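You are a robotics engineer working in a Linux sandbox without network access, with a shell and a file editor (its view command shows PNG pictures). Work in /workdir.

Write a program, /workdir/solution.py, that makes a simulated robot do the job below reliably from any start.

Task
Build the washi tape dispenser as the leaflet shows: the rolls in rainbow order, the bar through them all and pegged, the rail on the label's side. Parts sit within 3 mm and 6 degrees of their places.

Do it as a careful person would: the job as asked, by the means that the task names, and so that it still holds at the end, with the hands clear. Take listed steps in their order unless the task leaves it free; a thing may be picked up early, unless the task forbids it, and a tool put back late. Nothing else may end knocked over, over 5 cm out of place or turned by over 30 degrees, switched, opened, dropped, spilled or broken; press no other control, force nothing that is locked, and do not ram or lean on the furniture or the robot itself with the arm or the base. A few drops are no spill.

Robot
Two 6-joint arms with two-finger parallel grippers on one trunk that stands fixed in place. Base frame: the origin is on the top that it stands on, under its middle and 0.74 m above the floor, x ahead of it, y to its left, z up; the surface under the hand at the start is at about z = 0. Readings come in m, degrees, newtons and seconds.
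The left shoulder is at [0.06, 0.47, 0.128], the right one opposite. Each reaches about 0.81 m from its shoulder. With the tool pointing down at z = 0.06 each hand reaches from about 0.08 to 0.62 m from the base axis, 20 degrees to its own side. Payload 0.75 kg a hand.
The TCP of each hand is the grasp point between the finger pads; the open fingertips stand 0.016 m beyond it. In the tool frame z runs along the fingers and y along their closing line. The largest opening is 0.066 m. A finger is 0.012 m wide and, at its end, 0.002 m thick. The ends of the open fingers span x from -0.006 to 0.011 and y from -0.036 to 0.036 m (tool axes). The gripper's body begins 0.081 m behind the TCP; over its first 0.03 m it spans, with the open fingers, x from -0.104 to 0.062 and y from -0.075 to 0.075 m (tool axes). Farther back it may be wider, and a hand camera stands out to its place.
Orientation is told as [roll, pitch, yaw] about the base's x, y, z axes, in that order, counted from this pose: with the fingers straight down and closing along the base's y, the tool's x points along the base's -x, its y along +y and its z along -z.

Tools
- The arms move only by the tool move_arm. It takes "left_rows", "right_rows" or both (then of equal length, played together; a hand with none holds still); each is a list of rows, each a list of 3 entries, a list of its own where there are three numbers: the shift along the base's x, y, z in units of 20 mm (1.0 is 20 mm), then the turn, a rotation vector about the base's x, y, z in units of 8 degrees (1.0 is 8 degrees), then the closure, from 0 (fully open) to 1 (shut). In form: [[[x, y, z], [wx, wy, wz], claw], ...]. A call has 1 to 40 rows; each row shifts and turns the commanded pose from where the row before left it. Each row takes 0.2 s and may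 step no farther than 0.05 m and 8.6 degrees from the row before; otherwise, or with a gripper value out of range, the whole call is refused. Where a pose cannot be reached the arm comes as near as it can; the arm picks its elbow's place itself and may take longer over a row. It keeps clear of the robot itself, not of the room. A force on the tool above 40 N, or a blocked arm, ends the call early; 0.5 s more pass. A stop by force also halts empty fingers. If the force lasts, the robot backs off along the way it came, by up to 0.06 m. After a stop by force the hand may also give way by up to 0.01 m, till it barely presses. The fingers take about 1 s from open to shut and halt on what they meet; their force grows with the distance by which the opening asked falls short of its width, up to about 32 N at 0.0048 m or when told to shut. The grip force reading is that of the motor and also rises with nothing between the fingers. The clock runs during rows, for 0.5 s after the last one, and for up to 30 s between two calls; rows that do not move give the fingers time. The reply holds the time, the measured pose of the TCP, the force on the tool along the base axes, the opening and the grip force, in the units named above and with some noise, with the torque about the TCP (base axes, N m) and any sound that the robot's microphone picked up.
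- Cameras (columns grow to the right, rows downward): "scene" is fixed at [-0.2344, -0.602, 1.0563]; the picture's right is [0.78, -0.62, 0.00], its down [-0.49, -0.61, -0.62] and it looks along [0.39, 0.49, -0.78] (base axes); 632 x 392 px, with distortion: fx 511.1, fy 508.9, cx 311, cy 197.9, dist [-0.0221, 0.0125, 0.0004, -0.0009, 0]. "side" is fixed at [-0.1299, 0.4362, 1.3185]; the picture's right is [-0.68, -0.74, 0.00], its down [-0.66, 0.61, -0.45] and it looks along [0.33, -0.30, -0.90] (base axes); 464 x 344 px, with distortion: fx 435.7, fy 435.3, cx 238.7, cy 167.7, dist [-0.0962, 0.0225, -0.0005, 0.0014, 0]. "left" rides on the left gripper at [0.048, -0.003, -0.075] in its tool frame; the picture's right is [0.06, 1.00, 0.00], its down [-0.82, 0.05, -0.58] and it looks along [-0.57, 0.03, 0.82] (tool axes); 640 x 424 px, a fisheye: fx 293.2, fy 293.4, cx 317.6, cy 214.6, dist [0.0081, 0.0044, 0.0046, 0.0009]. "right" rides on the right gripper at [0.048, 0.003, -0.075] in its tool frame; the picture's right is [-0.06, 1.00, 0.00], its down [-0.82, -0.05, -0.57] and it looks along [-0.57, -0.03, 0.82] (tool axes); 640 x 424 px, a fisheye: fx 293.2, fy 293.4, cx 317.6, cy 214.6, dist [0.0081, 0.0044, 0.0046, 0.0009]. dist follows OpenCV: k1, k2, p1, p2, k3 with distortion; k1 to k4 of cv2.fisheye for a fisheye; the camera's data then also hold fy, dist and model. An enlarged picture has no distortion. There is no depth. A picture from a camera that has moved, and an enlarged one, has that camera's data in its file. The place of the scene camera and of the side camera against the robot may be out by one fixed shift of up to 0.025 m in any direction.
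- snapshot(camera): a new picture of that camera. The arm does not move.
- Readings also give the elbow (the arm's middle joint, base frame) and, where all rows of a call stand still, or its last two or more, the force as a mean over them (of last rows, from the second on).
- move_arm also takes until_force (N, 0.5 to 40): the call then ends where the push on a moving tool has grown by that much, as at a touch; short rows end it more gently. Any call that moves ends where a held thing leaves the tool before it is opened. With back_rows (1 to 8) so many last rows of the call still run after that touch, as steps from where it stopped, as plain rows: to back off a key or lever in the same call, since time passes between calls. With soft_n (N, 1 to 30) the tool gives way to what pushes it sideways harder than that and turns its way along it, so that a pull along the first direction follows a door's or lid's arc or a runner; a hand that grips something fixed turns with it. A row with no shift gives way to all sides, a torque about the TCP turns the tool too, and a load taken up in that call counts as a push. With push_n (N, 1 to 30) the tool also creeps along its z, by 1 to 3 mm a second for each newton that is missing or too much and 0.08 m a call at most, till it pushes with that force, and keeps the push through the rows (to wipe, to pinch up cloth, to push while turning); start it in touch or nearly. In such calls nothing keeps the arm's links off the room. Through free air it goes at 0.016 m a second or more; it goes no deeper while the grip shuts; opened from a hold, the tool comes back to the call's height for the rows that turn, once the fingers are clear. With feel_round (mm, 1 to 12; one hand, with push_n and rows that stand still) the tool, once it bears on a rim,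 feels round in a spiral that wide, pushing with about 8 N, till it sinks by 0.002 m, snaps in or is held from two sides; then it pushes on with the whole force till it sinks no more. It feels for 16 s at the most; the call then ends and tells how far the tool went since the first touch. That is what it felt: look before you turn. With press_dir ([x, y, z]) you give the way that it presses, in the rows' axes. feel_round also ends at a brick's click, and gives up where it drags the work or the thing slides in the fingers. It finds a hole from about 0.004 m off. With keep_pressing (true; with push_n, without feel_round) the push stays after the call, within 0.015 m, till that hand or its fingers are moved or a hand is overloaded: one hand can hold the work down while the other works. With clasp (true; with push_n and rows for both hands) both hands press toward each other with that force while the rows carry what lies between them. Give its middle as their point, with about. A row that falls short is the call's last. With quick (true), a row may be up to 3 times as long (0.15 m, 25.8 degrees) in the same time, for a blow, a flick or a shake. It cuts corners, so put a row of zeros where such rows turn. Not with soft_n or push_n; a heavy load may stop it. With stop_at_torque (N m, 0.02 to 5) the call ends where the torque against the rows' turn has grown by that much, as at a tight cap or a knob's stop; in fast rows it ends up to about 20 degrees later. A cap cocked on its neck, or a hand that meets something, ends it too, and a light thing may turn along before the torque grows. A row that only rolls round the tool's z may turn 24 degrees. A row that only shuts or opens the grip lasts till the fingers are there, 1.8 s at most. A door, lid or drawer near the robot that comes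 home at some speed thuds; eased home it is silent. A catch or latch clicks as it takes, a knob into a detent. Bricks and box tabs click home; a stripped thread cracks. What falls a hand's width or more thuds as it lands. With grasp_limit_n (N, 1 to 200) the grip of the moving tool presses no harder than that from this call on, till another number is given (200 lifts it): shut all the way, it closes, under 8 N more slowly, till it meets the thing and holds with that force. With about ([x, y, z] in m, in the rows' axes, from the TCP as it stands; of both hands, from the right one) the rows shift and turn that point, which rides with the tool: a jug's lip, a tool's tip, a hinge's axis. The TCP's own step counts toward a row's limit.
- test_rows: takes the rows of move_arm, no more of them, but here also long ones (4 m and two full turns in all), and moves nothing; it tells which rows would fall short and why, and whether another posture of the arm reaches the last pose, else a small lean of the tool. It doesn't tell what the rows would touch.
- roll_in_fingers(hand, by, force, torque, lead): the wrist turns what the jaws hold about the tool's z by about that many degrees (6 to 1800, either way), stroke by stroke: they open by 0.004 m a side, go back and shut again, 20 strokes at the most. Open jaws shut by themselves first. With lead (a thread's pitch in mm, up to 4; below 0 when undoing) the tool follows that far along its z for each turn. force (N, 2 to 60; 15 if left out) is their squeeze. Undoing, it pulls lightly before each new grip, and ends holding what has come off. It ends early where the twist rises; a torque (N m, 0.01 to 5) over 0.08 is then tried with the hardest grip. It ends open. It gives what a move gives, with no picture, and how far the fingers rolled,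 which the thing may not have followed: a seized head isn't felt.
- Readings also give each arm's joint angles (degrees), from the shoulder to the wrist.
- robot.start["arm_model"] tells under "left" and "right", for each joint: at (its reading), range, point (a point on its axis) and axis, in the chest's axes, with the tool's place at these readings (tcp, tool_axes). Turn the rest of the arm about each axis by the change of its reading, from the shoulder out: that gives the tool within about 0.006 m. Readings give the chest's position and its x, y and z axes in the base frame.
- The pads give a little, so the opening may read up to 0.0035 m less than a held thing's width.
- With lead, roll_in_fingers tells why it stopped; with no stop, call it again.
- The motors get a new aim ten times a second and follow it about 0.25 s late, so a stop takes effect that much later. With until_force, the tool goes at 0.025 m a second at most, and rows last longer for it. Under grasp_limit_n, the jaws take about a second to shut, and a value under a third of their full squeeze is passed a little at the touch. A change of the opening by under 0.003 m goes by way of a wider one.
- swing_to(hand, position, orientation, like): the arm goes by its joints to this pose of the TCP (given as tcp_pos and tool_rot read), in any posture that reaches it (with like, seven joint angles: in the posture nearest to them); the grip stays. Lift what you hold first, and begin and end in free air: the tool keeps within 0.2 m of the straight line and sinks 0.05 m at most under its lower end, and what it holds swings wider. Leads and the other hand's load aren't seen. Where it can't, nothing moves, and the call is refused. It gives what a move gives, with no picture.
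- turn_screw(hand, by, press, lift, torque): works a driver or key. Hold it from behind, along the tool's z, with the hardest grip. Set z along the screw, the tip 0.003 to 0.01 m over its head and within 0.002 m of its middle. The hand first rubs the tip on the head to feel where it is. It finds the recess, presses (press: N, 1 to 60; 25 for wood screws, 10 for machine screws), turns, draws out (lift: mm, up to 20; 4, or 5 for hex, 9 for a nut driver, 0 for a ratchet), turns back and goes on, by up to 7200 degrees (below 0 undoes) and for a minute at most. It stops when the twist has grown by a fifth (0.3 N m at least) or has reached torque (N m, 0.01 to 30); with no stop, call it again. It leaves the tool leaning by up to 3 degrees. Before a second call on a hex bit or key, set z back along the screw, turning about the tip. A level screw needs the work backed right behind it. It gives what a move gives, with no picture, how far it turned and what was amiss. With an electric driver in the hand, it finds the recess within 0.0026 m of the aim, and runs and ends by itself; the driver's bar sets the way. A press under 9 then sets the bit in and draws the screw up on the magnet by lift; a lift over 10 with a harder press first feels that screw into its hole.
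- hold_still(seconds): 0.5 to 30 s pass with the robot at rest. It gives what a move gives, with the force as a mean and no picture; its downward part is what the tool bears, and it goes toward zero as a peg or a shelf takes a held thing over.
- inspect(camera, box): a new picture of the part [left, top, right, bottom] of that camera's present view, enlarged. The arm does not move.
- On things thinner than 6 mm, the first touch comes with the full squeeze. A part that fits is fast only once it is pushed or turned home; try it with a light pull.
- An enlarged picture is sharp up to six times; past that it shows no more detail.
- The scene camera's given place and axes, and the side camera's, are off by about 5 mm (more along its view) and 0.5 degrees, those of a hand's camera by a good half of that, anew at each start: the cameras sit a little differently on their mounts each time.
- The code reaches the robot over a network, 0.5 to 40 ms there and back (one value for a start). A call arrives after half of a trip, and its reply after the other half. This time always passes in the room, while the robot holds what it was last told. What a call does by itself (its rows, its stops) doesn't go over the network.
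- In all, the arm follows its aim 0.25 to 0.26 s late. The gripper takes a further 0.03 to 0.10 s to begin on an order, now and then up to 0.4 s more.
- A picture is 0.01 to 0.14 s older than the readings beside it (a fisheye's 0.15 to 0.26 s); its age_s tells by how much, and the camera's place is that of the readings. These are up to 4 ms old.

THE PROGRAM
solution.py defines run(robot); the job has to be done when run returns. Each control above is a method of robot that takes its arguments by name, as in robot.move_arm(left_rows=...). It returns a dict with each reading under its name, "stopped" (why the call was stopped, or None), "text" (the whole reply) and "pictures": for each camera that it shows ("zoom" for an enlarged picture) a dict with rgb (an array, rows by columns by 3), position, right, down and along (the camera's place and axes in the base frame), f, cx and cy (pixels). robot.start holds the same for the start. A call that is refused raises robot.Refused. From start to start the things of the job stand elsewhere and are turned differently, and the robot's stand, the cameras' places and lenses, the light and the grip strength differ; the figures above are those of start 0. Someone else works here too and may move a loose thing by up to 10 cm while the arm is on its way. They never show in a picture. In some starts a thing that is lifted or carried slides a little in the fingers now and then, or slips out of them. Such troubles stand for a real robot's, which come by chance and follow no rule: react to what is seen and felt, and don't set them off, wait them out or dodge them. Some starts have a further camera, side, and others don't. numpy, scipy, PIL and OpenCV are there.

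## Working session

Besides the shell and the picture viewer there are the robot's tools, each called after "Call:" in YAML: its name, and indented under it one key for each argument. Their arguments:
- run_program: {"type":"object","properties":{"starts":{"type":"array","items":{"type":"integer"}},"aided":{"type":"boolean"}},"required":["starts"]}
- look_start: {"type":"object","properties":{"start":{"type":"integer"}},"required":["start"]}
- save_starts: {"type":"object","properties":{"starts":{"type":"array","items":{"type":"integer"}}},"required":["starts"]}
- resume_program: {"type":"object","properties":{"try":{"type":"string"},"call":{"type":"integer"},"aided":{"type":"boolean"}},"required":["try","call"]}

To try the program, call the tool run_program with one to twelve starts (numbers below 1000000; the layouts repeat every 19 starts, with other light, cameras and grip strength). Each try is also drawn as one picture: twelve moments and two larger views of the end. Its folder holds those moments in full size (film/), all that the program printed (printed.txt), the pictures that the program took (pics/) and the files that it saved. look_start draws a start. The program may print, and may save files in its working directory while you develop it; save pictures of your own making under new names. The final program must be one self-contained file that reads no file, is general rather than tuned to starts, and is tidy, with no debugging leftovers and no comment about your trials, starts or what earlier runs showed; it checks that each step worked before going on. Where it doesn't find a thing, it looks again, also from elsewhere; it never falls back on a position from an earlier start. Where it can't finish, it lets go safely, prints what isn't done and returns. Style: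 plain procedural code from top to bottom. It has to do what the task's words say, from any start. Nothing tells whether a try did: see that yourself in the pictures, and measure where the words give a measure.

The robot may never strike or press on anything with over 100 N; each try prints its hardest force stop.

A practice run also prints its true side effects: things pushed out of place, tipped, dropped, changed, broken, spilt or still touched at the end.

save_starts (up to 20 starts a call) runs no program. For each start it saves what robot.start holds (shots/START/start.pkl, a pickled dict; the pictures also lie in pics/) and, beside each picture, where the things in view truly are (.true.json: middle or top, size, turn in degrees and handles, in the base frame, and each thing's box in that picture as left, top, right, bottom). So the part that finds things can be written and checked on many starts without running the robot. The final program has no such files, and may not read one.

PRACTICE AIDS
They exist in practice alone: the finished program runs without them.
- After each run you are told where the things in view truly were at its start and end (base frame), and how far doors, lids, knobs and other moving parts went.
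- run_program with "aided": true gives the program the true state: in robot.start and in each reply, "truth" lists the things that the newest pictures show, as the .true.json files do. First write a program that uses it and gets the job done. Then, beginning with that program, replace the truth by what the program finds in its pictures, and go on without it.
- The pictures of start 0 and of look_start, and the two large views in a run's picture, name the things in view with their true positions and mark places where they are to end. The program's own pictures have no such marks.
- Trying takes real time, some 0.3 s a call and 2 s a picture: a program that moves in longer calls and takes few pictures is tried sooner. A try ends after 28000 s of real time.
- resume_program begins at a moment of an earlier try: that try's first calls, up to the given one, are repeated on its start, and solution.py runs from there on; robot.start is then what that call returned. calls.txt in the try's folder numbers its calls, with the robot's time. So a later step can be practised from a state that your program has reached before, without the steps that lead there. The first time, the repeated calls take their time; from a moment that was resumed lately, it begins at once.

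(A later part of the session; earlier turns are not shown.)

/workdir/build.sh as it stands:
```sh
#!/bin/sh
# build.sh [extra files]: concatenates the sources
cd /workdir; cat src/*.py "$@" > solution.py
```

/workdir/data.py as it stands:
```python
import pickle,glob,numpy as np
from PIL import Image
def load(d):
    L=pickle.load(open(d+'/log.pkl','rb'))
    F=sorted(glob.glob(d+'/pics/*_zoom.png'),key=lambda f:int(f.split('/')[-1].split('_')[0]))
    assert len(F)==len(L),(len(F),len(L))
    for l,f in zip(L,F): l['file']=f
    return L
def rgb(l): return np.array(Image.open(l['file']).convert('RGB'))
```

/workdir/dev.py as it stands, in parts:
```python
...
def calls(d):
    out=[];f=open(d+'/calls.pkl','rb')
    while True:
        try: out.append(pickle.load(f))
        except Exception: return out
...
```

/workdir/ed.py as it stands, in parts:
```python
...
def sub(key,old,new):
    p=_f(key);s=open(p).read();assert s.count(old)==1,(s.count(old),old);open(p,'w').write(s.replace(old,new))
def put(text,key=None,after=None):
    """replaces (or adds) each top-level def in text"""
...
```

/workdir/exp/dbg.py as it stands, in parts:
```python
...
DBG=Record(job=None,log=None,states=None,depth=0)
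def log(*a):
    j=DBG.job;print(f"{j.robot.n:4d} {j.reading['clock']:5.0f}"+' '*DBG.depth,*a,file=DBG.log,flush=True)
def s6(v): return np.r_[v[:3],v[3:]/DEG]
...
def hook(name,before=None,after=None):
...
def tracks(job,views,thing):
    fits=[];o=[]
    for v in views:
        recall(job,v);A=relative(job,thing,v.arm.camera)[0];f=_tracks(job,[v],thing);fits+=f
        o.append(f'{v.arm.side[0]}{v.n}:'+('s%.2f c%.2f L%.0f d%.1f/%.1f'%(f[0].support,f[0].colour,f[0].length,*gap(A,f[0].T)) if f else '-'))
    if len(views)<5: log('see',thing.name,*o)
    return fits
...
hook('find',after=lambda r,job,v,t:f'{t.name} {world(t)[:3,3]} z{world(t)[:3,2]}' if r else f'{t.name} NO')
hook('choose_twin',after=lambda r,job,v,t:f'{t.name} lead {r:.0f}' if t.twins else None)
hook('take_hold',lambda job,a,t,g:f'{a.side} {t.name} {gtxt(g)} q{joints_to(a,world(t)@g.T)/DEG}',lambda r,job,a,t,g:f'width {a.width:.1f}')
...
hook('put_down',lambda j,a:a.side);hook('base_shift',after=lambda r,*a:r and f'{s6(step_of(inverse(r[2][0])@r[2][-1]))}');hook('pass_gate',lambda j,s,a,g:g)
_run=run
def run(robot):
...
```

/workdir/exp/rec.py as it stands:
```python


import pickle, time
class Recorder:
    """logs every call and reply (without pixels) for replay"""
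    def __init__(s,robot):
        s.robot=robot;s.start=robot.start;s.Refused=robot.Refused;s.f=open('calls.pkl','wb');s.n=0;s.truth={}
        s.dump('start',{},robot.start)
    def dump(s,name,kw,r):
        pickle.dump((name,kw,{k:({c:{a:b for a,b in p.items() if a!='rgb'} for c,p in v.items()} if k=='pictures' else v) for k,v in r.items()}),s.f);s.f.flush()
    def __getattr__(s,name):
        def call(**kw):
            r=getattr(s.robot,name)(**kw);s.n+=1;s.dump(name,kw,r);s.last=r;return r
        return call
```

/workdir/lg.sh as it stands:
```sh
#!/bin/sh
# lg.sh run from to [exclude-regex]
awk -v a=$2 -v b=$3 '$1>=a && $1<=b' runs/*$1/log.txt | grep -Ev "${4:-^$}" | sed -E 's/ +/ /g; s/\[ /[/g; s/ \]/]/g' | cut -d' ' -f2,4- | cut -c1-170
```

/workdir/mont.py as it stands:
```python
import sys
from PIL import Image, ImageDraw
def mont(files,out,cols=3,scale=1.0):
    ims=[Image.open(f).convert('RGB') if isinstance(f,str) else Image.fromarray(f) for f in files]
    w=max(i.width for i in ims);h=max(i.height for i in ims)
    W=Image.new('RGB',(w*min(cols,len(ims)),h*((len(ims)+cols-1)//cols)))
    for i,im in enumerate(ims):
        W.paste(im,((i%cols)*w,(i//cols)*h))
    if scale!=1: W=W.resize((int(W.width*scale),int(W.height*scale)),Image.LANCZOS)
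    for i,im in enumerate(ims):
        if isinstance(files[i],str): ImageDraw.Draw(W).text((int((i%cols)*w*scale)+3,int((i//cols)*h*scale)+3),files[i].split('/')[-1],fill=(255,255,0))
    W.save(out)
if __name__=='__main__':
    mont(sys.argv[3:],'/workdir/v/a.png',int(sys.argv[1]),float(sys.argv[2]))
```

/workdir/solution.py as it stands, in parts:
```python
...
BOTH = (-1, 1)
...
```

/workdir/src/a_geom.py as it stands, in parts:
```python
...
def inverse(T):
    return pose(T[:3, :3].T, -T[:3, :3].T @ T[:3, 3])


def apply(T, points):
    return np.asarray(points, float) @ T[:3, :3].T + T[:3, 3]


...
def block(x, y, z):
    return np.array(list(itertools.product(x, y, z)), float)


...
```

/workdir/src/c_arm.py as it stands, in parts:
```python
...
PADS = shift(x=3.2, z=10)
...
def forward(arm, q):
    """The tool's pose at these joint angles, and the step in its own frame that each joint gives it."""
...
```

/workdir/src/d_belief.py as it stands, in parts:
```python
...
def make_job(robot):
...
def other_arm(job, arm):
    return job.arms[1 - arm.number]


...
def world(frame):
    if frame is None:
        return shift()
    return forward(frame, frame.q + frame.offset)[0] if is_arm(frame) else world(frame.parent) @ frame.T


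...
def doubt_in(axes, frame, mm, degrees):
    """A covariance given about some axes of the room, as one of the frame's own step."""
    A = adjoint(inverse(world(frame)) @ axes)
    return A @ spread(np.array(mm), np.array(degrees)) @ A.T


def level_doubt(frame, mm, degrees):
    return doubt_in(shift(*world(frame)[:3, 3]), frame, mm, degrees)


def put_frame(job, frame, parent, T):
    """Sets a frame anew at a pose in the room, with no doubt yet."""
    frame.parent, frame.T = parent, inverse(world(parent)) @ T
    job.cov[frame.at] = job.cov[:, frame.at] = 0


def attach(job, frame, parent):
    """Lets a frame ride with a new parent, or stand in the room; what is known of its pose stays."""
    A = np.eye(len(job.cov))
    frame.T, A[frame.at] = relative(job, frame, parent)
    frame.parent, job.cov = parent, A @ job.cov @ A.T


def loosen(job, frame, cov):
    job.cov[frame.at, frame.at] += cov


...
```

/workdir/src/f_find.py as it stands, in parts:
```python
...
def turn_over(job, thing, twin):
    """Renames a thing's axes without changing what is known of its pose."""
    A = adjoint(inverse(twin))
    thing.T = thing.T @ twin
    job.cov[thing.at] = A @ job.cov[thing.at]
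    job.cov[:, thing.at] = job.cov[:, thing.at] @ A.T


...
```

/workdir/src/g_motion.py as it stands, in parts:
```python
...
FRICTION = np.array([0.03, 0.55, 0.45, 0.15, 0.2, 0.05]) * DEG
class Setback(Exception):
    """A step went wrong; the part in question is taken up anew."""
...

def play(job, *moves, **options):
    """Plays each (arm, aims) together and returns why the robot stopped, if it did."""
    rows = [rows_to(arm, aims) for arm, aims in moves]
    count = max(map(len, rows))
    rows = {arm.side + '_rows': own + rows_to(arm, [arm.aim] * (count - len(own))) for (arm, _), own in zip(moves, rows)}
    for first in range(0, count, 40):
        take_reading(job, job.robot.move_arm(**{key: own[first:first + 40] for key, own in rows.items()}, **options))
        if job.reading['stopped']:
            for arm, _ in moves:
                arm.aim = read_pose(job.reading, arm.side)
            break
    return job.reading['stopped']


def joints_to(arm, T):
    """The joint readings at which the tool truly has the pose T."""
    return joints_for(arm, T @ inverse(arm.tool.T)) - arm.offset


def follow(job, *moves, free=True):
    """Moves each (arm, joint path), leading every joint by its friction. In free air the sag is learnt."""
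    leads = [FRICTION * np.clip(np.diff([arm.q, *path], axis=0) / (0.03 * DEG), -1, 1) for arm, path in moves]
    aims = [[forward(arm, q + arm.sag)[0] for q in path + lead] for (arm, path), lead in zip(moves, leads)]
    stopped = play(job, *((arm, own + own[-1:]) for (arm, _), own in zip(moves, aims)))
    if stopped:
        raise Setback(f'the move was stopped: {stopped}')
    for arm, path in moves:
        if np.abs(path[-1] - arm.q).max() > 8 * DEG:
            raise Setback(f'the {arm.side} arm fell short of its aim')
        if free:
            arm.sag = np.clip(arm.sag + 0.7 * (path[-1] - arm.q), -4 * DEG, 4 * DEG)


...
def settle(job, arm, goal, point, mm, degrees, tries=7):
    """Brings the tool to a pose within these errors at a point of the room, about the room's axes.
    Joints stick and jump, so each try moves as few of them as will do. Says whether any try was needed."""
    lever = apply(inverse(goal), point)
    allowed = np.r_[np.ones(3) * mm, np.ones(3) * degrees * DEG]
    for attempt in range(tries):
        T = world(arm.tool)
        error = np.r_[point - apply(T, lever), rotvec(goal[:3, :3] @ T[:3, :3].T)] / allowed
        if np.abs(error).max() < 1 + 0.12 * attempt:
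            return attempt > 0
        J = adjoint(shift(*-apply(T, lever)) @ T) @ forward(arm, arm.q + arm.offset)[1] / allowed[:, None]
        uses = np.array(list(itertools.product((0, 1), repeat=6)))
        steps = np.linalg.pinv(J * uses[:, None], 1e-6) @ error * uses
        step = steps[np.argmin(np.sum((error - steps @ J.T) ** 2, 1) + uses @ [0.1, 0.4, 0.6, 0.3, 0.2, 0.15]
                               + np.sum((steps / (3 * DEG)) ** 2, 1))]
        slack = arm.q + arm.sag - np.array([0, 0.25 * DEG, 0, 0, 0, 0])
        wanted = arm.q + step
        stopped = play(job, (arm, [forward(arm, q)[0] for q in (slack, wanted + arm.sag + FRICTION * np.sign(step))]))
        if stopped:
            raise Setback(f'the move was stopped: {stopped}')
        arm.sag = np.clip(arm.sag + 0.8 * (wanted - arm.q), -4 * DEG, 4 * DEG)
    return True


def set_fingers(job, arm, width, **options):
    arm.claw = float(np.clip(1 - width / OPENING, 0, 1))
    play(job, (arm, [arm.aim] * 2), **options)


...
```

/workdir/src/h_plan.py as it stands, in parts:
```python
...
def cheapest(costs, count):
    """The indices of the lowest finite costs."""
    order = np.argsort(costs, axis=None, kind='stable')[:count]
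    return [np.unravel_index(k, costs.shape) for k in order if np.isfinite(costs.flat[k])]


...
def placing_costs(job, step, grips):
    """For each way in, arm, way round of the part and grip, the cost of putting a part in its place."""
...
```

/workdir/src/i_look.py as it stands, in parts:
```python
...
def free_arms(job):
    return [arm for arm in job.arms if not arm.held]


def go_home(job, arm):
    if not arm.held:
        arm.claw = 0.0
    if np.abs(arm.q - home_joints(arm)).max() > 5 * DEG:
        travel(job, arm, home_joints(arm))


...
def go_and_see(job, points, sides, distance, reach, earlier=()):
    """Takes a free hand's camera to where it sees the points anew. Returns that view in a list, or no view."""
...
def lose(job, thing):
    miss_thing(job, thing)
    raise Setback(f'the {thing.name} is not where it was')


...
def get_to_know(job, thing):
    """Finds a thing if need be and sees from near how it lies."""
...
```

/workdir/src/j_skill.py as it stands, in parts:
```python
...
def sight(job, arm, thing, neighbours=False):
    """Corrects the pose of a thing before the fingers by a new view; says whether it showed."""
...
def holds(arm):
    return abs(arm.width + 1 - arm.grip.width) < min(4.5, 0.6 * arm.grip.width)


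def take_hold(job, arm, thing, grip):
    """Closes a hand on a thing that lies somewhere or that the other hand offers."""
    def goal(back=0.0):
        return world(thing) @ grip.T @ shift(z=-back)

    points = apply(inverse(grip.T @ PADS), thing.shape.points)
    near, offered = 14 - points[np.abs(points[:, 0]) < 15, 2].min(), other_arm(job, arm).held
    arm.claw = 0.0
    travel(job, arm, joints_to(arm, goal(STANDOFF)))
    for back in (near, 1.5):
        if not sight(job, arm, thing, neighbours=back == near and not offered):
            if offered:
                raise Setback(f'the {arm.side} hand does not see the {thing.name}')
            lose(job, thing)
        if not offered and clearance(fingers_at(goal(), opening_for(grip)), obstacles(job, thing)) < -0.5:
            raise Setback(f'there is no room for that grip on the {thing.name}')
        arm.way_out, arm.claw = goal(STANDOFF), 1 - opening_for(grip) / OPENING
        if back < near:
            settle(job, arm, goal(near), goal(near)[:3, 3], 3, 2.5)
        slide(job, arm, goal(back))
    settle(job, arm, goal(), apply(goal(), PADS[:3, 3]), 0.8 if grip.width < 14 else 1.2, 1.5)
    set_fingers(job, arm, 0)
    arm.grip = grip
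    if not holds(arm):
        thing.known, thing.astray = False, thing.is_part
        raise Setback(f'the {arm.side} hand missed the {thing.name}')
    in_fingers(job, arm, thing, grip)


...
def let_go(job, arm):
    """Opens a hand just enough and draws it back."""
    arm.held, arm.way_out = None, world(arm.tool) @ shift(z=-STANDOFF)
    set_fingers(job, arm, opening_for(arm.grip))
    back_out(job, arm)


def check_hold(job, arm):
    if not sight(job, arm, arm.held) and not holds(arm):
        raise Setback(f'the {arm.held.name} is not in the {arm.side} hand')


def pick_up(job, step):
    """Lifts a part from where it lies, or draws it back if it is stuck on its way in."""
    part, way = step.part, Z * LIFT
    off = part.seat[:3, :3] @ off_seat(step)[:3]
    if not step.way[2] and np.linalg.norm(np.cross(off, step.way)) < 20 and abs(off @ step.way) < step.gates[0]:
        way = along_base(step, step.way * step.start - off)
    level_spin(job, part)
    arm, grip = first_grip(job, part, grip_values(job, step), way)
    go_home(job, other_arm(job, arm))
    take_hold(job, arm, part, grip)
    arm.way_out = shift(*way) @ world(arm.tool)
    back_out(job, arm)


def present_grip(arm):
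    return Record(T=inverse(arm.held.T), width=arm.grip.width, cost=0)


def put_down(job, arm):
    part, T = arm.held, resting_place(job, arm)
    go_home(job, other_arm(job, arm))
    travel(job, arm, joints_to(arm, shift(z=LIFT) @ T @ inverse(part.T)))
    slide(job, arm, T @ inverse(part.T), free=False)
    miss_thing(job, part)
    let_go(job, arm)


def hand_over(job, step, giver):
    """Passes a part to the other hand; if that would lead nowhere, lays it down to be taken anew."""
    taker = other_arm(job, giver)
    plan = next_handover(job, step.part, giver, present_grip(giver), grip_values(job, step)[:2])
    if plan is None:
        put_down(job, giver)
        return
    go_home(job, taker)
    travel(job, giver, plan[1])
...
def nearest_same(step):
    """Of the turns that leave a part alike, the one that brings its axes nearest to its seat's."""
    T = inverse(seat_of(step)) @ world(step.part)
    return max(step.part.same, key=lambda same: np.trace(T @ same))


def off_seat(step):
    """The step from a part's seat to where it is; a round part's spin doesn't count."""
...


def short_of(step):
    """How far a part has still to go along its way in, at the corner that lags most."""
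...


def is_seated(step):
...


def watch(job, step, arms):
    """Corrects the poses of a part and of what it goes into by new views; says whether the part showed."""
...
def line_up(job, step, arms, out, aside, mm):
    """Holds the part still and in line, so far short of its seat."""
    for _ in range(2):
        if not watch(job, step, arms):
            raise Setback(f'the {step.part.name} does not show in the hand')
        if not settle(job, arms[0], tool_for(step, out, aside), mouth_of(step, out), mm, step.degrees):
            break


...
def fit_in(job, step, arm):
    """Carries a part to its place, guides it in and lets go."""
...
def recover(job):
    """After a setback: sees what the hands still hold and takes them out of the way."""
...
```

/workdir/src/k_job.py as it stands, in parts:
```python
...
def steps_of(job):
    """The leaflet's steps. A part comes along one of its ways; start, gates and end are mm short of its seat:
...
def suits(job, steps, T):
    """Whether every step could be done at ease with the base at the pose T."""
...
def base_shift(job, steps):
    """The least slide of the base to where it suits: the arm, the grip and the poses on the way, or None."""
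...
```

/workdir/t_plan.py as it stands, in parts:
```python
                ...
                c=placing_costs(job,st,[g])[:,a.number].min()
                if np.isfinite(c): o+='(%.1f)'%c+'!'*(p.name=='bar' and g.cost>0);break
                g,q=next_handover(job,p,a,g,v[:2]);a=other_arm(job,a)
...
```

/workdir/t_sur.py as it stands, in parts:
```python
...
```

```bash
cd /workdir && cat > /tmp/e.py <<'EOF'
from ed import *
put('''
def check_hold(job, arm):
    """Sees how a part lies in a hand, for it may have slid. Says whether it showed."""
    part, shown = arm.held, sight(job, arm, arm.held)
    if not holds(arm) and not shown:
        raise Setback(f'the {part.name} is not in the {arm.side} hand')
    if not shown:
        loosen(job, part, doubt_in(world(arm.tool) @ PADS, part, (6, 0.5, 6), (3, 20, 3)))
    return shown or sight(job, arm, part)


def mount(job, step):
    """Does one step of the leaflet, from whatever state its part is in."""
    part = step.part
    get_to_know(job, step.base)
    for _ in range(8):
        if len(free_arms(job)) == 2:
            get_to_know(job, part)
            if is_seated(step):
                turn_over(job, part, nearest_same(step))
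                attach(job, part, step.base)
                return
            pick_up(job, step)
        arm = next(arm for arm in job.arms if arm.held)
        if not check_hold(job, arm) and not part.known:
            put_down(job, arm)
            continue
        for way, same, _ in cheapest(placing_costs(job, step, [present_grip(arm)])[:, arm.number], 1):
            step.way = step.ways[way]
            turn_over(job, part, inverse(part.same[same]))
            fit_in(job, step, arm)
        if arm.held:
            hand_over(job, step, arm)
    raise Setback(f'no hand gets the {part.name} in')


def make_room(job, steps):
    """Slides the base a little if it stands where the hands could not do every step."""
    base = job.things['base']
    for _ in range(3):
        get_to_know(job, base)
        plan = None if suits(job, steps, base.T) else base_shift(job, steps)
        if plan is None:
            return
        arm, grip, poses = plan
        go_home(job, other_arm(job, arm))
        take_hold(job, arm, base, grip)
        tools, arm.held = [T @ inverse(poses[0]) @ world(arm.tool) for T in poses[1:]], None
        put_frame(job, base, None, poses[-1])
        loosen(job, base, level_doubt(base, (7, 7, 0.1), (0.1, 0.1, 6)))
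        follow(job, (arm, [joints_to(arm, T) for T in tools]), free=False)
        follow(job, (arm, [arm.q]), free=False)
        let_go(job, arm)
        base.found = sight(job, arm, base)


def look_over(job, steps):
    """Sees from both sides where the parts of these steps are now."""
    base, views = job.things['base'], []
    get_to_know(job, base)
    for s in BOTH:
        points = apply(world(base), block((-79, 0, 79), (-22, 0, 22), [62]))
        views += go_and_see(job, points, [Z + 0.7 * s * world(base)[:3, 1]], 200, 120, views)
    if not any(map(is_good, tracks(job, views, base))):
        lose(job, base)
    for step in steps:
        fits = tracks(job, views, step.part)
        step.part.known = (not fits or any(map(is_good, fits))) and is_seated(step)


def clear_hands(job):
    for arm in job.arms:
        if arm.held:
            put_down(job, arm)
    recover(job)


def persist(job, work, *details):
    """Tries a piece of work several times over; says whether it got done."""
    for attempt in range(7):
        try:
            if attempt:
                recover(job)
            if attempt < 6:
                work(job, *details)
                return True
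        except (Setback, job.robot.Refused) as setback:
            print(setback)
    return False


def run(robot):
    job = make_job(robot)
    steps = steps_of(job)
    loose, locking = steps[:8], steps[9:]
    works = [(get_bearings,), (make_room, steps), *((mount, step) for step in loose), (look_over, loose),
             *((mount, step) for step in steps), (look_over, steps), *((mount, step) for step in locking)]
    for work in works:
        if not persist(job, *work):
            break
    persist(job, clear_hands)
    undone = [step.part.name for step in steps if not is_seated(step)]
    print('Not in place: ' + ', '.join(undone) if undone else 'The dispenser is built.')
''')
sub('j_',"""        if not watch(job, step, arms):
            raise Setback(f'the {step.part.name} does not show""","""        if not watch(job, step, arms):
            step.part.known = False
            raise Setback(f'the {step.part.name} does not show""")
sub('j_',"""            if offered:
                raise""","""            if offered:
                thing.known = False
                raise""")
sub('g_',"""    if stopped:
        raise Setback(f'the move was stopped: {stopped}')
    for arm, path""","""    for arm, path""")
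sub('g_',"    stopped = play(job, *((arm","    play(job, *((arm")
sub('g_',"""        stopped = play(job, (arm, [forward(arm, q)[0] for q in (slack, wanted + arm.sag + FRICTION * np.sign(step))]))
        if stopped:
            raise Setback(f'the move was stopped: {stopped}')
""","""        play(job, (arm, [forward(arm, q)[0] for q in (slack, wanted + arm.sag + FRICTION * np.sign(step))]))
""")
sub('g_',"""            break
    return job.reading['stopped']""","""            raise Setback(job.reading['stopped'].split(';')[0])""")
sub('g_','''together and returns why the robot stopped, if it did."""''','''together; it is a setback if the robot stops."""''')
sub('g_',"def play(job, *moves, **options)","def play(job, *moves)")
sub('g_',"rows.items()}, **options))","rows.items()}))")
sub('g_',"def set_fingers(job, arm, width, **options)","def set_fingers(job, arm, width)")
sub('g_',"[arm.aim] * 2), **options)","[arm.aim] * 2))")
s=open('exp/dbg.py').read()
s=s.replace("f'{t.name} lead {r:.0f}' if t.twins else None","None if r else f'{t.name} UNSURE'")
s=s.replace("_run=run","hook('post_watcher',after=lambda r,job,s,a:apply(inverse(world(s.base)),s.eyes[-1])-s.part.seat[:3,3] if len(r)>1 else 'NONE');hook('gives_way',after=lambda r,job,s,a,out,aside:f'{r} {out} {short_of(s):.1f} {aside}');hook('look_over',lambda *a:'',lambda r,job,S:'\\n'+'\\n'.join(f'{DBG.job.robot.n} 0 {s.part.name} {s.part.known} {s6(off_seat(s))}' for s in S))\n_run=run")
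open('exp/dbg.py','w').write(s)
EOF
./py /tmp/e.py; sed -i "s/'!'\*(p.name=='bar' and g.cost>0)/'!'*bool(p.name=='bar' and g.cost>0)/" t_plan.py;  ./py t_plan.py 19 23 27 28 > /tmp/a 2>&1 & ./py t_plan.py 31 34 36 35 >/tmp/b 2>&1; wait; cat /tmp/a /tmp/b | sed -E 's#/[0-9]s##g'
```

```text
19
  shift right [ 0.  0.  0. -0. -0. 26.] 16
1che:L47R(1.3) 2che:L30(0.6) red :R15(1.0) oran:L45R(0.8) yell:R0(1.4) gree:R30(3.4) blue:R0(1.4) viol:R35(3.6) bar:R15(1.2) Traceback (most recent call last):
  File "/workdir/t_plan.py", line 31, in <module>
    g,q=next_handover(job,p,a,g,v[:2]);a=other_arm(job,a)
    ^^^
TypeError: cannot unpack non-iterable NoneType object
31
  shift right [  5.25 -39.65   0.01  -0.     0.    26.  ] 63
1che:L3RL(0.1) 2che:L15(0.1) red :R32(1.1) oran:L0(5.6) yell:R15(0.9) gree:L44R(0.8) blue:R12(0.9) viol:L45R(3.6) bar:R15(1.2) 1peg:R1LR(1.8) 2peg:L1R(1.8) rail:R0(0.1) 
34
  leaflet [ 582.84 -253.28] [[0.587, -0.24, 0.133]]
  shift right [-9.66 17.51  0.    0.    0.    0.  ] 12
1che:R61(2.3) 2che:L45R(4.4) red :R11(0.7) oran:L44R(0.8) yell:R15(0.8) gree:R30(3.4) blue:R16(0.9) viol:R33(3.6) bar:L45R(2.1) 1peg:L1R(1.8) 2peg:L1R(1.8) rail:R0(0.1) 
36
  BAD parts holder True [15.26 -4.66 -0.07]
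  leaflet [ 625.42 -172.42] [[0.637, -0.168, 0.133]]
1che:L17(0.1) 2che:L16(0.2) red :L30R(1.1) oran:L14(3.4) yell:R15(0.9) gree:L15(3.5) blue:L11(3.9) viol:L30(3.8) bar:R15(4.4)! 1peg:L0R(1.8) 2peg:L0R(1.8) rail:R0(0.1) 
35
  leaflet [608.33 -95.8 ] [[0.596, -0.092, 0.133]]
1che:L4(4.0) 2che:L13(0.1) red :L16(0.6) oran:L7R(0.8) yell:L15(0.8) gree:L2R(2.2) blue:L16R(2.3) viol:L44(2.2) bar:R15(1.2) 1peg:R14(1.8) 2peg:L15(1.8) rail:R0(0.1) 
```

```bash
cd /workdir && cat > lint.py <<'EOF'
import ast,builtins,sys,symtable
s=open('/workdir/solution.py').read();t=symtable.symtable(s,'s','exec');G={x.get_name() for x in t.get_symbols() if x.is_assigned() or x.is_imported()};used=set()
def walk(t,top):
    for x in t.get_symbols():
        if x.is_referenced() and (top or x.is_global()):
            used.add(x.get_name())
            if x.get_name() not in G and not hasattr(builtins,x.get_name()): print('undefined',x.get_name(),t.get_name())
        elif not top and x.is_local() and not x.is_referenced() and x.get_name()[0] not in '_.' and not any(x.get_name() in c.get_identifiers() for c in t.get_children()) and len(sys.argv)>1: print('unused local',x.get_name(),t.get_name())
    for c in t.get_children(): walk(c,False)
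walk(t,True);print('unused',G-used,'long',[k+1 for k,l in enumerate(s.split('\n')) if len(l)>120] if len(sys.argv)>1 else '')
EOF
./build.sh; ./py lint.py a; ./build.sh exp/rec.py exp/dbg.py; ./py lint.py
```

```text
unused local corners turned
unused local normal_1 edge_samples
unused local normal_2 edge_samples
unused local width grips_round
unused local short grips_round
unused local cost grips_round
unused local across grips_round
unused local roll kinds_of_things
unused local T fingers_at
unused local width fingers_at
unused local tones make_palette
unused local total make_palette
unused local alike make_palette
unused local thing blockers_of
unused local margin blockers_of
unused local up visible_edges
unused local T rival_fits
unused local cov rival_fits
unused local blockers rival_fits
unused local T stencil
unused local eye stencil
unused local top stencil
unused local mix_ups guesses
unused local first play
unused local arm joint_line
unused local but obstacles
unused local s genexpr
unused local y survey
unused local x survey
unused local to survey
unused local x base_shift
unused local y base_shift
unused local yaw base_shift
unused {'run', 'FINGERTIP', 'wrap'} long [194, 201, 539, 827, 960]
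unused {'wrap', 'FINGERTIP'} long 
```

Call:
run_program:
  starts: [19,23,28,31,35,36]
  aided: true

```text
start 19: the program ran to its end; ended at 1262 s after 970 calls; force stops 1, the hardest at 40 N; side effects: none; picture: runs/016_start19/film.png
truly, at the start (base frame, m): dispenser base middle [0.404, -0.126, 0.015], turned 51.0 degrees; dotted tape roll middle [0.163, 0.112, 0.029], turned 154.0 degrees; dotted tape roll middle [0.228, 0.248, 0.029], turned 154.0 degrees; dotted tape roll middle [0.119, 0.022, 0.029], turned 154.0 degrees; dotted tape roll middle [0.184, 0.157, 0.029], turned 154.0 degrees; dotted tape roll middle [0.141, 0.067, 0.029], turned 154.0 degrees; dotted tape roll middle [0.206, 0.203, 0.029], turned 154.0 degrees; end cheek middle [0.386, 0.324, 0.035], turned -87.0 degrees; lock peg middle [0.612, 0.285, 0.006], turned -123.0 degrees; end cheek middle [0.389, 0.269, 0.035], turned -87.0 degrees; lock peg middle [0.4, 0.477, 0.006], turned -46.0 degrees; spindle bar middle [0.128, -0.146, 0.018], turned -94.0 degrees; notched rail middle [0.179, -0.149, 0.016], turned -94.0 degrees; parts holder middle [0.39, 0.249, 0.011], turned -87.0 degrees; bar rest middle [0.153, -0.148, 0.007], turned -94.0 degrees; roll holder middle [0.173, 0.135, 0.007], turned -116.0 degrees
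truly, at the end (base frame, m): dispenser base middle [0.378, -0.179, 0.015], turned 77.0 degrees; dotted tape roll middle [0.261, -0.415, 0.021], turned 0.0 degrees; dotted tape roll middle [0.261, -0.399, 0.021], turned -180.0 degrees; dotted tape roll middle [0.375, -0.189, 0.033], turned 167.0 degrees; dotted tape roll middle [0.379, -0.17, 0.033], turned 167.0 degrees; dotted tape roll middle [0.384, -0.151, 0.033], turned 167.0 degrees; dotted tape roll middle [0.388, -0.133, 0.033], turned -13.0 degrees; end cheek middle [0.262, -0.428, 0.029], turned 90.0 degrees; lock peg middle [0.612, 0.285, 0.006], turned -123.0 degrees; end cheek middle [0.393, -0.115, 0.037], turned 77.0 degrees; lock peg middle [0.4, 0.477, 0.006], turned -46.0 degrees; spindle bar middle [0.261, -0.359, 0.018], turned -90.0 degrees; notched rail middle [0.179, -0.149, 0.016], turned -94.0 degrees; parts holder middle [0.39, 0.249, 0.011], turned -87.0 degrees; bar rest middle [0.153, -0.148, 0.007], turned -94.0 degrees; roll holder middle [0.173, 0.135, 0.007], turned -116.0 degrees
the orange roll does not show in the hand
the bar does not show in the hand
the base is not where it was
the bar does not show in the hand
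the bar does not show in the hand
the bar does not show in the hand
the bar does not show in the hand
stopped in row 7 (right hand): the force on the tool passed its limit at 40 N (the readings are from after the stop)
Not in place: bar, first peg, second peg, rail

start 23: the program ran to its end; ended at 1220 s after 972 calls; force stops 0; side effects: wd bar is still touched; picture: runs/016_start23/film.png
truly, at the start (base frame, m): dispenser base middle [0.313, -0.224, 0.015], turned -164.0 degrees; dotted tape roll middle [0.178, 0.131, 0.029], turned -166.0 degrees; dotted tape roll middle [0.142, 0.277, 0.029], turned -166.0 degrees; dotted tape roll middle [0.203, 0.034, 0.029], turned -166.0 degrees; dotted tape roll middle [0.166, 0.18, 0.029], turned -166.0 degrees; dotted tape roll middle [0.19, 0.083, 0.029], turned -166.0 degrees; dotted tape roll middle [0.154, 0.228, 0.029], turned -166.0 degrees; end cheek middle [0.291, 0.043, 0.035], turned -86.0 degrees; lock peg middle [0.133, 0.013, 0.006], turned -31.0 degrees; end cheek middle [0.295, -0.012, 0.035], turned -86.0 degrees; lock peg middle [0.152, -0.105, 0.006], turned 71.0 degrees; spindle bar middle [0.213, -0.453, 0.018], turned -58.0 degrees; notched rail middle [0.257, -0.426, 0.016], turned -58.0 degrees; bar rest middle [0.235, -0.439, 0.007], turned -58.0 degrees; leaflet middle [0.587, -0.157, 0.133], turned -85.0 degrees; parts holder middle [0.296, -0.031, 0.011], turned -86.0 degrees
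truly, at the end (base frame, m): dispenser base middle [0.329, -0.211, 0.015], turned -166.0 degrees; dotted tape roll middle [0.375, -0.201, 0.033], turned 104.0 degrees; dotted tape roll middle [0.356, -0.205, 0.033], turned 104.0 degrees; dotted tape roll middle [0.338, -0.21, 0.033], turned 104.0 degrees; dotted tape roll middle [0.319, -0.214, 0.033], turned -76.0 degrees; dotted tape roll middle [0.301, -0.219, 0.033], turned -76.0 degrees; dotted tape roll middle [0.282, -0.223, 0.033], turned 104.0 degrees; end cheek middle [0.393, -0.196, 0.037], turned -166.0 degrees; lock peg middle [0.133, 0.013, 0.006], turned -31.0 degrees; end cheek middle [0.264, -0.222, 0.044], turned -166.0 degrees; lock peg middle [0.152, -0.105, 0.006], turned 71.0 degrees; spindle bar middle [0.338, -0.469, 0.22], turned 178.0 degrees; notched rail middle [0.257, -0.426, 0.016], turned -58.0 degrees; bar rest middle [0.235, -0.439, 0.007], turned -58.0 degrees; roll holder middle [0.172, 0.156, 0.007], turned -76.0 degrees
the yellow roll does not show in the hand
the base is not where it was
the base is not where it was
the base is not where it was
the bar does not go in
the bar does not go in
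the left hand does not see the bar
there is no room to lay the bar down
there is no room to lay the bar down
there is no room to lay the bar down
there is no room to lay the bar down
there is no room to lay the bar down
there is no room to lay the bar down
Not in place: bar, first peg, second peg, rail

start 28: the program ran to its end; ended at 1059 s after 833 calls; force stops 0; side effects: wd bar is still touched; picture: runs/016_start28/film.png
truly, at the start (base frame, m): dispenser base middle [0.432, -0.29, 0.015], turned -106.0 degrees; dotted tape roll middle [0.246, 0.064, 0.029], turned 179.0 degrees; dotted tape roll middle [0.249, 0.214, 0.029], turned 179.0 degrees; dotted tape roll middle [0.244, -0.036, 0.029], turned 179.0 degrees; dotted tape roll middle [0.247, 0.114, 0.029], turned 179.0 degrees; dotted tape roll middle [0.245, 0.014, 0.029], turned 179.0 degrees; dotted tape roll middle [0.248, 0.164, 0.029], turned 179.0 degrees; end cheek middle [0.356, 0.177, 0.035], turned -95.0 degrees; lock peg middle [0.113, 0.003, 0.006], turned 98.0 degrees; end cheek middle [0.351, 0.122, 0.035], turned -95.0 degrees; lock peg middle [0.318, -0.237, 0.006], turned -156.0 degrees; spindle bar middle [0.171, -0.261, 0.018], turned -115.0 degrees; notched rail middle [0.218, -0.283, 0.016], turned -115.0 degrees; parts holder middle [0.35, 0.102, 0.011], turned -95.0 degrees; roll holder middle [0.246, 0.089, 0.007], turned -91.0 degrees; bar rest middle [0.195, -0.272, 0.007], turned -115.0 degrees
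truly, at the end (base frame, m): dispenser base middle [0.437, -0.28, 0.015], turned -106.0 degrees; dotted tape roll middle [0.45, -0.234, 0.033], turned 164.0 degrees; dotted tape roll middle [0.444, -0.252, 0.033], turned -15.0 degrees; dotted tape roll middle [0.439, -0.27, 0.033], turned -16.0 degrees; dotted tape roll middle [0.435, -0.29, 0.033], turned -16.0 degrees; dotted tape roll middle [0.429, -0.307, 0.033], turned 164.0 degrees; dotted tape roll middle [0.425, -0.326, 0.033], turned 166.0 degrees; end cheek middle [0.42, -0.343, 0.037], turned -106.0 degrees; lock peg middle [0.113, 0.003, 0.006], turned 98.0 degrees; end cheek middle [0.455, -0.217, 0.037], turned -106.0 degrees; lock peg middle [0.318, -0.237, 0.006], turned -156.0 degrees; spindle bar middle [0.337, -0.465, 0.191], turned -179.0 degrees; notched rail middle [0.218, -0.283, 0.016], turned -116.0 degrees; bar rest middle [0.195, -0.272, 0.007], turned -116.0 degrees; parts holder middle [0.349, 0.105, 0.011], turned -95.0 degrees; roll holder middle [0.246, 0.089, 0.007], turned -91.0 degrees
the left arm fell short of its aim
the bar does not show in the hand
the bar does not show in the hand
the bar does not show in the hand
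the bar does not show in the hand
the bar does not show in the hand
the bar does not show in the hand
there is no room to lay the bar down
there is no room to lay the bar down
there is no room to lay the bar down
there is no room to lay the bar down
there is no room to lay the bar down
there is no room to lay the bar down
Not in place: bar, first peg, second peg, rail

start 31: the program ran to its end; ended at 927 s after 665 calls; force stops 0; side effects: wd bar is still touched; picture: runs/016_start31/film.png
truly, at the start (base frame, m): dispenser base middle [0.23, -0.048, 0.015], turned -8.0 degrees; dotted tape roll middle [0.225, 0.16, 0.029], turned -178.0 degrees; dotted tape roll middle [0.22, 0.31, 0.029], turned -178.0 degrees; dotted tape roll middle [0.228, 0.06, 0.029], turned -178.0 degrees; dotted tape roll middle [0.223, 0.21, 0.029], turned -178.0 degrees; dotted tape roll middle [0.227, 0.11, 0.029], turned -178.0 degrees; dotted tape roll middle [0.222, 0.26, 0.029], turned -178.0 degrees; end cheek middle [0.483, 0.204, 0.035], turned -94.0 degrees; lock peg middle [0.397, 0.187, 0.006], turned 4.0 degrees; end cheek middle [0.479, 0.149, 0.035], turned -94.0 degrees; lock peg middle [0.331, -0.317, 0.006], turned 94.0 degrees; spindle bar middle [0.237, -0.253, 0.018], turned -81.0 degrees; notched rail middle [0.288, -0.245, 0.016], turned -81.0 degrees; roll holder middle [0.223, 0.185, 0.007], turned -88.0 degrees; leaflet middle [0.525, -0.235, 0.133], turned -91.0 degrees; bar rest middle [0.263, -0.249, 0.007], turned -81.0 degrees
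truly, at the end (base frame, m): dispenser base middle [0.229, -0.086, 0.015], turned 18.0 degrees; dotted tape roll middle [0.183, -0.101, 0.033], turned -72.0 degrees; dotted tape roll middle [0.201, -0.096, 0.033], turned -72.0 degrees; dotted tape roll middle [0.219, -0.089, 0.033], turned -72.0 degrees; dotted tape roll middle [0.237, -0.082, 0.033], turned 107.0 degrees; dotted tape roll middle [0.255, -0.076, 0.033], turned -72.0 degrees; dotted tape roll middle [0.274, -0.071, 0.033], turned -72.0 degrees; end cheek middle [0.292, -0.066, 0.037], turned 17.0 degrees; lock peg middle [0.397, 0.187, 0.006], turned 4.0 degrees; end cheek middle [0.166, -0.105, 0.037], turned 18.0 degrees; lock peg middle [0.331, -0.317, 0.006], turned 94.0 degrees; spindle bar middle [0.057, -0.141, 0.061], turned -161.0 degrees; notched rail middle [0.288, -0.245, 0.016], turned -81.0 degrees; bar rest middle [0.263, -0.249, 0.007], turned -81.0 degrees; roll holder middle [0.225, 0.185, 0.007], turned -88.0 degrees
the bar does not show in the hand
the bar does not show in the hand
the left arm fell short of its aim
the left arm fell short of its aim
the left arm fell short of its aim
the left arm fell short of its aim
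the left arm fell short of its aim
there is no room to lay the bar down
the left arm fell short of its aim
the left arm fell short of its aim
the left arm fell short of its aim
the left arm fell short of its aim
the left arm fell short of its aim
the left arm fell short of its aim
Not in place: bar, first peg, second peg, rail

start 35: the program ran to its end; ended at 885 s after 668 calls; force stops 0; side effects: wd bar is still touched; picture: runs/016_start35/film.png
truly, at the start (base frame, m): dispenser base middle [0.176, 0.01, 0.015], turned 50.0 degrees; dotted tape roll middle [0.235, 0.252, 0.029], turned 28.0 degrees; dotted tape roll middle [0.203, 0.338, 0.03], turned -152.0 degrees; dotted tape roll middle [0.279, 0.159, 0.029], turned 24.0 degrees; dotted tape roll middle [0.222, 0.276, 0.022], turned 97.0 degrees; dotted tape roll middle [0.268, 0.186, 0.022], turned 79.0 degrees; dotted tape roll middle [0.205, 0.312, 0.027], turned 74.0 degrees; end cheek middle [0.408, 0.251, 0.035], turned -120.0 degrees; lock peg middle [0.244, -0.115, 0.014], turned 37.0 degrees; end cheek middle [0.38, 0.204, 0.035], turned -120.0 degrees; lock peg middle [0.3, -0.094, 0.014], turned -8.0 degrees; spindle bar middle [0.088, -0.19, 0.018], turned -119.0 degrees; notched rail middle [0.134, -0.215, 0.016], turned -119.0 degrees; roll holder middle [0.223, 0.277, 0.007], turned -65.0 degrees; parts holder middle [0.371, 0.186, 0.011], turned -120.0 degrees; bar rest middle [0.111, -0.203, 0.007], turned -119.0 degrees
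truly, at the end (base frame, m): dispenser base middle [0.149, -0.029, 0.015], turned 49.0 degrees; dotted tape roll middle [0.419, -0.47, 0.172], turned 117.0 degrees; dotted tape roll middle [0.13, -0.049, 0.033], turned -41.0 degrees; dotted tape roll middle [0.144, -0.036, 0.033], turned -40.0 degrees; dotted tape roll middle [0.157, -0.022, 0.033], turned -41.0 degrees; dotted tape roll middle [0.169, -0.007, 0.033], turned -41.0 degrees; dotted tape roll middle [0.181, 0.008, 0.033], turned 139.0 degrees; end cheek middle [0.193, 0.021, 0.037], turned 49.0 degrees; lock peg middle [0.244, -0.115, 0.014], turned 37.0 degrees; end cheek middle [0.403, -0.469, 0.184], turned 0.0 degrees; lock peg middle [0.3, -0.094, 0.014], turned -8.0 degrees; spindle bar middle [0.341, -0.469, 0.2], turned 179.0 degrees; notched rail middle [0.134, -0.215, 0.016], turned -119.0 degrees; roll holder middle [0.224, 0.278, 0.007], turned -65.0 degrees; parts holder middle [0.372, 0.186, 0.011], turned -120.0 degrees; bar rest middle [0.111, -0.203, 0.007], turned -119.0 degrees
the violet roll is not where it was
the base is not where it was
the base is not where it was
the label is not to be seen
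the label is not to be seen
the label is not to be seen
the label is not to be seen
there is no room to lay the bar down
there is no room to lay the bar down
there is no room to lay the bar down
there is no room to lay the bar down
there is no room to lay the bar down
there is no room to lay the bar down
Not in place: bar, first peg, second peg, rail

start 36: the program ran to its end; ended at 541 s after 473 calls; force stops 0; side effects: wd green is still touched; picture: runs/016_start36/film.png
truly, at the start (base frame, m): dispenser base middle [0.188, -0.088, 0.015], turned -158.0 degrees; dotted tape roll middle [0.281, 0.199, 0.029], turned 158.0 degrees; dotted tape roll middle [0.338, 0.338, 0.029], turned 158.0 degrees; dotted tape roll middle [0.243, 0.107, 0.029], turned 158.0 degrees; dotted tape roll middle [0.3, 0.245, 0.029], turned 158.0 degrees; dotted tape roll middle [0.262, 0.153, 0.029], turned 158.0 degrees; dotted tape roll middle [0.319, 0.292, 0.029], turned 158.0 degrees; end cheek middle [0.517, 0.263, 0.035], turned -121.0 degrees; lock peg middle [0.038, 0.253, 0.006], turned 47.0 degrees; end cheek middle [0.489, 0.216, 0.035], turned -121.0 degrees; lock peg middle [0.269, 0.01, 0.006], turned 47.0 degrees; spindle bar middle [0.171, -0.266, 0.018], turned -109.0 degrees; notched rail middle [0.22, -0.284, 0.016], turned -109.0 degrees; parts holder middle [0.479, 0.199, 0.011], turned -121.0 degrees; roll holder middle [0.29, 0.223, 0.007], turned -112.0 degrees; bar rest middle [0.196, -0.275, 0.007], turned -109.0 degrees
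truly, at the end (base frame, m): dispenser base middle [0.188, -0.089, 0.015], turned -157.0 degrees; dotted tape roll middle [0.232, -0.069, 0.033], turned -66.0 degrees; dotted tape roll middle [0.214, -0.077, 0.033], turned -67.0 degrees; dotted tape roll middle [0.198, -0.086, 0.033], turned 113.0 degrees; dotted tape roll middle [0.143, -0.098, 0.066], turned -93.0 degrees; dotted tape roll middle [0.263, 0.153, 0.029], turned 158.0 degrees; dotted tape roll middle [0.32, 0.292, 0.029], turned 158.0 degrees; end cheek middle [0.127, -0.114, 0.037], turned -158.0 degrees; lock peg middle [0.038, 0.253, 0.006], turned 47.0 degrees; end cheek middle [0.249, -0.064, 0.037], turned -157.0 degrees; lock peg middle [0.269, 0.01, 0.006], turned 47.0 degrees; spindle bar middle [0.171, -0.266, 0.018], turned -109.0 degrees; notched rail middle [0.22, -0.284, 0.016], turned -109.0 degrees; bar rest middle [0.196, -0.275, 0.007], turned -109.0 degrees; roll holder middle [0.291, 0.223, 0.007], turned -112.0 degrees; parts holder middle [0.479, 0.198, 0.011], turned -121.0 degrees
the left arm fell short of its aim
the left arm fell short of its aim
the left arm fell short of its aim
the left arm fell short of its aim
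the left arm fell short of its aim
the left arm fell short of its aim
the left arm fell short of its aim
the left arm fell short of its aim
the left arm fell short of its aim
the left arm fell short of its aim
the left arm fell short of its aim
the left arm fell short of its aim
the left arm fell short of its aim
the left arm fell short of its aim
the left arm fell short of its aim
Not in place: green roll, blue roll, violet roll, bar, first peg, second peg, rail
```

```bash
cd /workdir; cat > sm.py <<'EOF'
# sm.py runprefix : one line per start: per part tries and setbacks
import sys,glob,re
for d in sorted(glob.glob(f'/workdir/runs/{sys.argv[1]}*')):
    o=[];last=None
    for l in open(d+'/log.txt'):
        w=l.split()
        if len(w)<4: continue
        if w[2]=='mount' and w[3]!='->': name=' '.join(w[3:]).replace('first ','1').replace('second ','2')[:3];n=w[0]
        t={'take_hold':w[3][0].upper() if w[3]!='->' else '','SETBACK':f'<{w[0]}:'+'_'.join(w[-3:])+'>','put_down':'v','search':'?'}.get(w[2],'')
        if w[2]=='gives_way' and w[4]=='False': t='x'
        if t:
            if 'name' in dir() and name!=last: o.append(f' {name}{n}:');last=name
            o.append(t)
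    print(d.split('start')[1],re.sub(r'(<\d+:([^>]*)>)(v?<\d+:\2>)+',r'\1+',''.join(o)))
EOF
./py sm.py 016
```

```text
19 R 1ch49:LR 2ch124:Lxxx red241:R ora289:LRx<352:in_the_hand>v?LR yel439:R gre490:LR blu551:Rx vio620:LR bar690:Rx<760:in_the_hand><770:where_it_was>?<826:in_the_hand>+v<964:after_the_stop)>v
23  bar918:R 1ch50:Rxx 2ch137:R red187:R ora231:LR yel299:R<334:in_the_hand>v?LR gre426:R blu472:Rx vio540:LR bar601:Rx<670:where_it_was>?<682:where_it_was>?<692:where_it_was>?xxxxxxxx<838:not_go_in>xxxxxxxx<959:not_go_in>L<970:see_the_bar>v<972:the_bar_down>+
28  1ch33:LRxx 2ch145:LR red220:R ora268:LR yel329:R gre377:R blu423:R vio469:L<472:of_its_aim>LR bar535:LR<621:in_the_hand>+v<833:the_bar_down>+
31  bar792:R 1ch51:LR 2ch125:Lx red196:R ora237:L yel283:Rx gre347:LR blu413:R vio460:Lv?Rx bar559:R<606:in_the_hand>+<649:of_its_aim>v<657:the_bar_down>
35  1ch33:L 2ch82:L red132:L ora169:LR yel239:L gre287:LR blu363:LR vio431:<437:where_it_was>?LRx bar532:Rxx<621:where_it_was>?<633:where_it_was>?<646:to_be_seen>+v<668:the_bar_down>+
36  1ch33:Lxxxxxxx 2ch225:L red281:LR ora347:L<361:of_its_aim> yel395:R gre440:L<455:of_its_aim>+
```

```bash
cd /workdir && ./lg.sh 016_start31 574 607 'xxx' | cut -c1-130; ./lg.sh 016_start36 448 458;  sed -n '455,457p' runs/016_start36/calls.txt | cut -c1-200; cat > /tmp/t3.py <<'EOF'
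from dev import *
for d,ns in (('016_start36',(360,361,362,454,455,456)),('016_start28',(471,472)),('016_start31',(648,649,650))):
    C=calls('runs/'+d)
    for n in ns:
        nm,kw,r=C[n];print(n,nm,{k:len(v) for k,v in kw.items() if 'rows' in k},r.get('left_joint angles'),r['text'][:200].split('clock')[0].replace('\n',' '))
EOF
./py /tmp/t3.py
```

```text
575 settle -> [-0.3 -0.2 -0.8 -0.3 -0. 0.1] 
576 take_hold -> width 11.4 
577 slide -> [1.8 2.8 2.5 0.7 -0.5 0.3] 
579 see bar r579:s0.89 c0.74 L136 d0.8/0.3
579 check_hold -> w11.4 off[0.3 0. -1.2 0.1 -0.2 0.3] 
579 fit_in right pad[-82.1 -0. -0.9] z[0.5 0. -0.9] y[-0. 1. -0.] q[91.4 19.7 111. -40.3 47.8 98.]
581 post_watcher -> [-58.4 220.5 99.6] 
584 see base r583:- l584:s0.82 c0.83 L264 d1.5/0.6
584 see bar r583:s0.89 c0.90 L120 d0.4/0.1 l584:s0.85 c0.49 L125 d1.7/2.2
584 watch -> [-184.7 1.3 14.8 -2.5 0.7 1.7] 
585 slide -> [-2.1 -1.3 -0.8 -0.1 0.4 0.3] 
586 settle -> [-0.7 0.5 0.8 -0.1 -0.3 0.4] 
586 pass_gate 161
587 slide -> [-1. -0.4 -0.2 0.2 0.2 0.2] 
590 see base r589:- l590:s0.85 c0.83 L228 d0.4/0.1
590 see bar r589:s0.91 c0.89 L121 d0.2/0.2 l590:s0.85 c0.44 L165 d0.6/0.7
590 watch -> [-166.6 -0.3 -0.6 -0.3 0.1 0.2] 
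591 slide -> [-0.3 -0.7 -0.2 0.3 0.1 0.1] 
594 see base r593:- l594:s0.81 c0.82 L247 d0.5/0.1
594 see bar r593:s0.89 c0.85 L111 d1.1/0.5 l594:s0.84 c0.43 L171 d1.1/0.6
594 watch -> [-151.6 -0.5 -0.1 -0.1 -0.1 0.2] 
594 gives_way -> True 152 151.6 [0 0 0] 
594 pass_gate 100
595 slide -> [-0.5 -0.6 -0.4 -0. 0.1 0.1] 
598 see base r597:- l598:s0.83 c0.83 L238 d0.4/0.2
598 see bar r597:s0.89 c0.81 L95 d0.5/0.2 l598:s0.85 c0.37 L173 d0.5/0.5
598 watch -> [-105.4 -0.4 -0.6 -0.4 0.1 0.1] 
599 slide -> [-0.1 -0.7 -0.4 0.1 0.4 -0.1] 
602 see base r601:- l602:s0.85 c0.83 L232 d0.3/0.2
602 see bar r601:s0.89 c0.79 L88 d0.4/0.3 l602:s0.86 c0.34 L175 d0.6/0.5
602 watch -> [-91.6 -0.9 -0.7 -0.2 0.3 -0.2] 
602 gives_way -> True 91 91.6 [0 0 0] 
602 pass_gate 29
603 slide -> [0.6 0.3 -0.2 0.2 0.4 -0.] 
606 see base r605:- l606:s0.83 c0.83 L230 d0.2/0.2
606 see bar r605:- l606:-
606 watch -> [-33.3 0.2 -0.5 0.2 0.3 -0.1] 
606 SETBACK the bar does not show in the hand
607 slide -> [0.4 1. 1. 0.6 -0.2 -0.] 
448 settle -> [-1.2 1.2 0.2 0. 0.5 -0.4] 
449 slide -> [-1.6 1.4 0.8 0. 0. 0.1] 
450 settle -> [-0.7 -0.6 0.2 -0.3 -0.2 -0.1] 
451 take_hold -> width 40.7 
452 slide -> [2.6 -1.5 -1.8 0.1 0.1 0.4] 
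454 see green roll l454:s0.93 c0.92 L165 d0.2/0.1
454 check_hold -> w40.7 off[-0.2 0. -0.3 0.1 -0.2 -0.1] 
454 fit_in left pad[0.4 -0. -0.1] z[1. 0. 0.3] y[-0. 1. 0.] q[-71.8 62.8 33.6 -16.3 85.4 89.7]
455 SETBACK the left arm fell short of its aim
455 524.2 s move_arm
456 525.1 s move_arm
457 526.0 s move_arm
360 inspect {} None 1.78 times; it has an f, cx and cy of its own
361 move_arm {'left_rows': 34} [66.7, 56.6, 0.0, 20.2, 19.0, 105.9, -88.6] 
362 move_arm {'left_rows': 23} [-1.0, -30.6, 0.0, 117.3, 1.5, 91.9, -1.4] 
454 inspect {} None 1.78 times; it has an f, cx and cy of its own
455 move_arm {'left_rows': 34} [70.5, 58.9, 0.0, 15.1, 18.7, 107.5, -84.2] 
456 move_arm {'left_rows': 23} [68.1, 58.2, 0.0, 18.0, 19.0, 106.6, -83.0] 
471 move_arm {'left_rows': 40} [38.3, -8.0, 0.0, 131.3, 41.2, 39.9, 54.6] 
472 move_arm {'left_rows': 8} [31.1, -13.7, 0.0, 145.0, 57.5, 39.8, 84.0] 
648 move_arm {'left_rows': 40} [121.3, -3.4, 0.0, 59.4, -37.2, 52.7, 154.0] 
649 move_arm {'left_rows': 15} [121.4, -2.5, 0.0, 59.9, -37.9, 53.5, 154.1] 
650 move_arm {'left_rows': 40} [120.2, -1.0, 0.0, 51.6, -33.7, 49.7, 154.5] 
```

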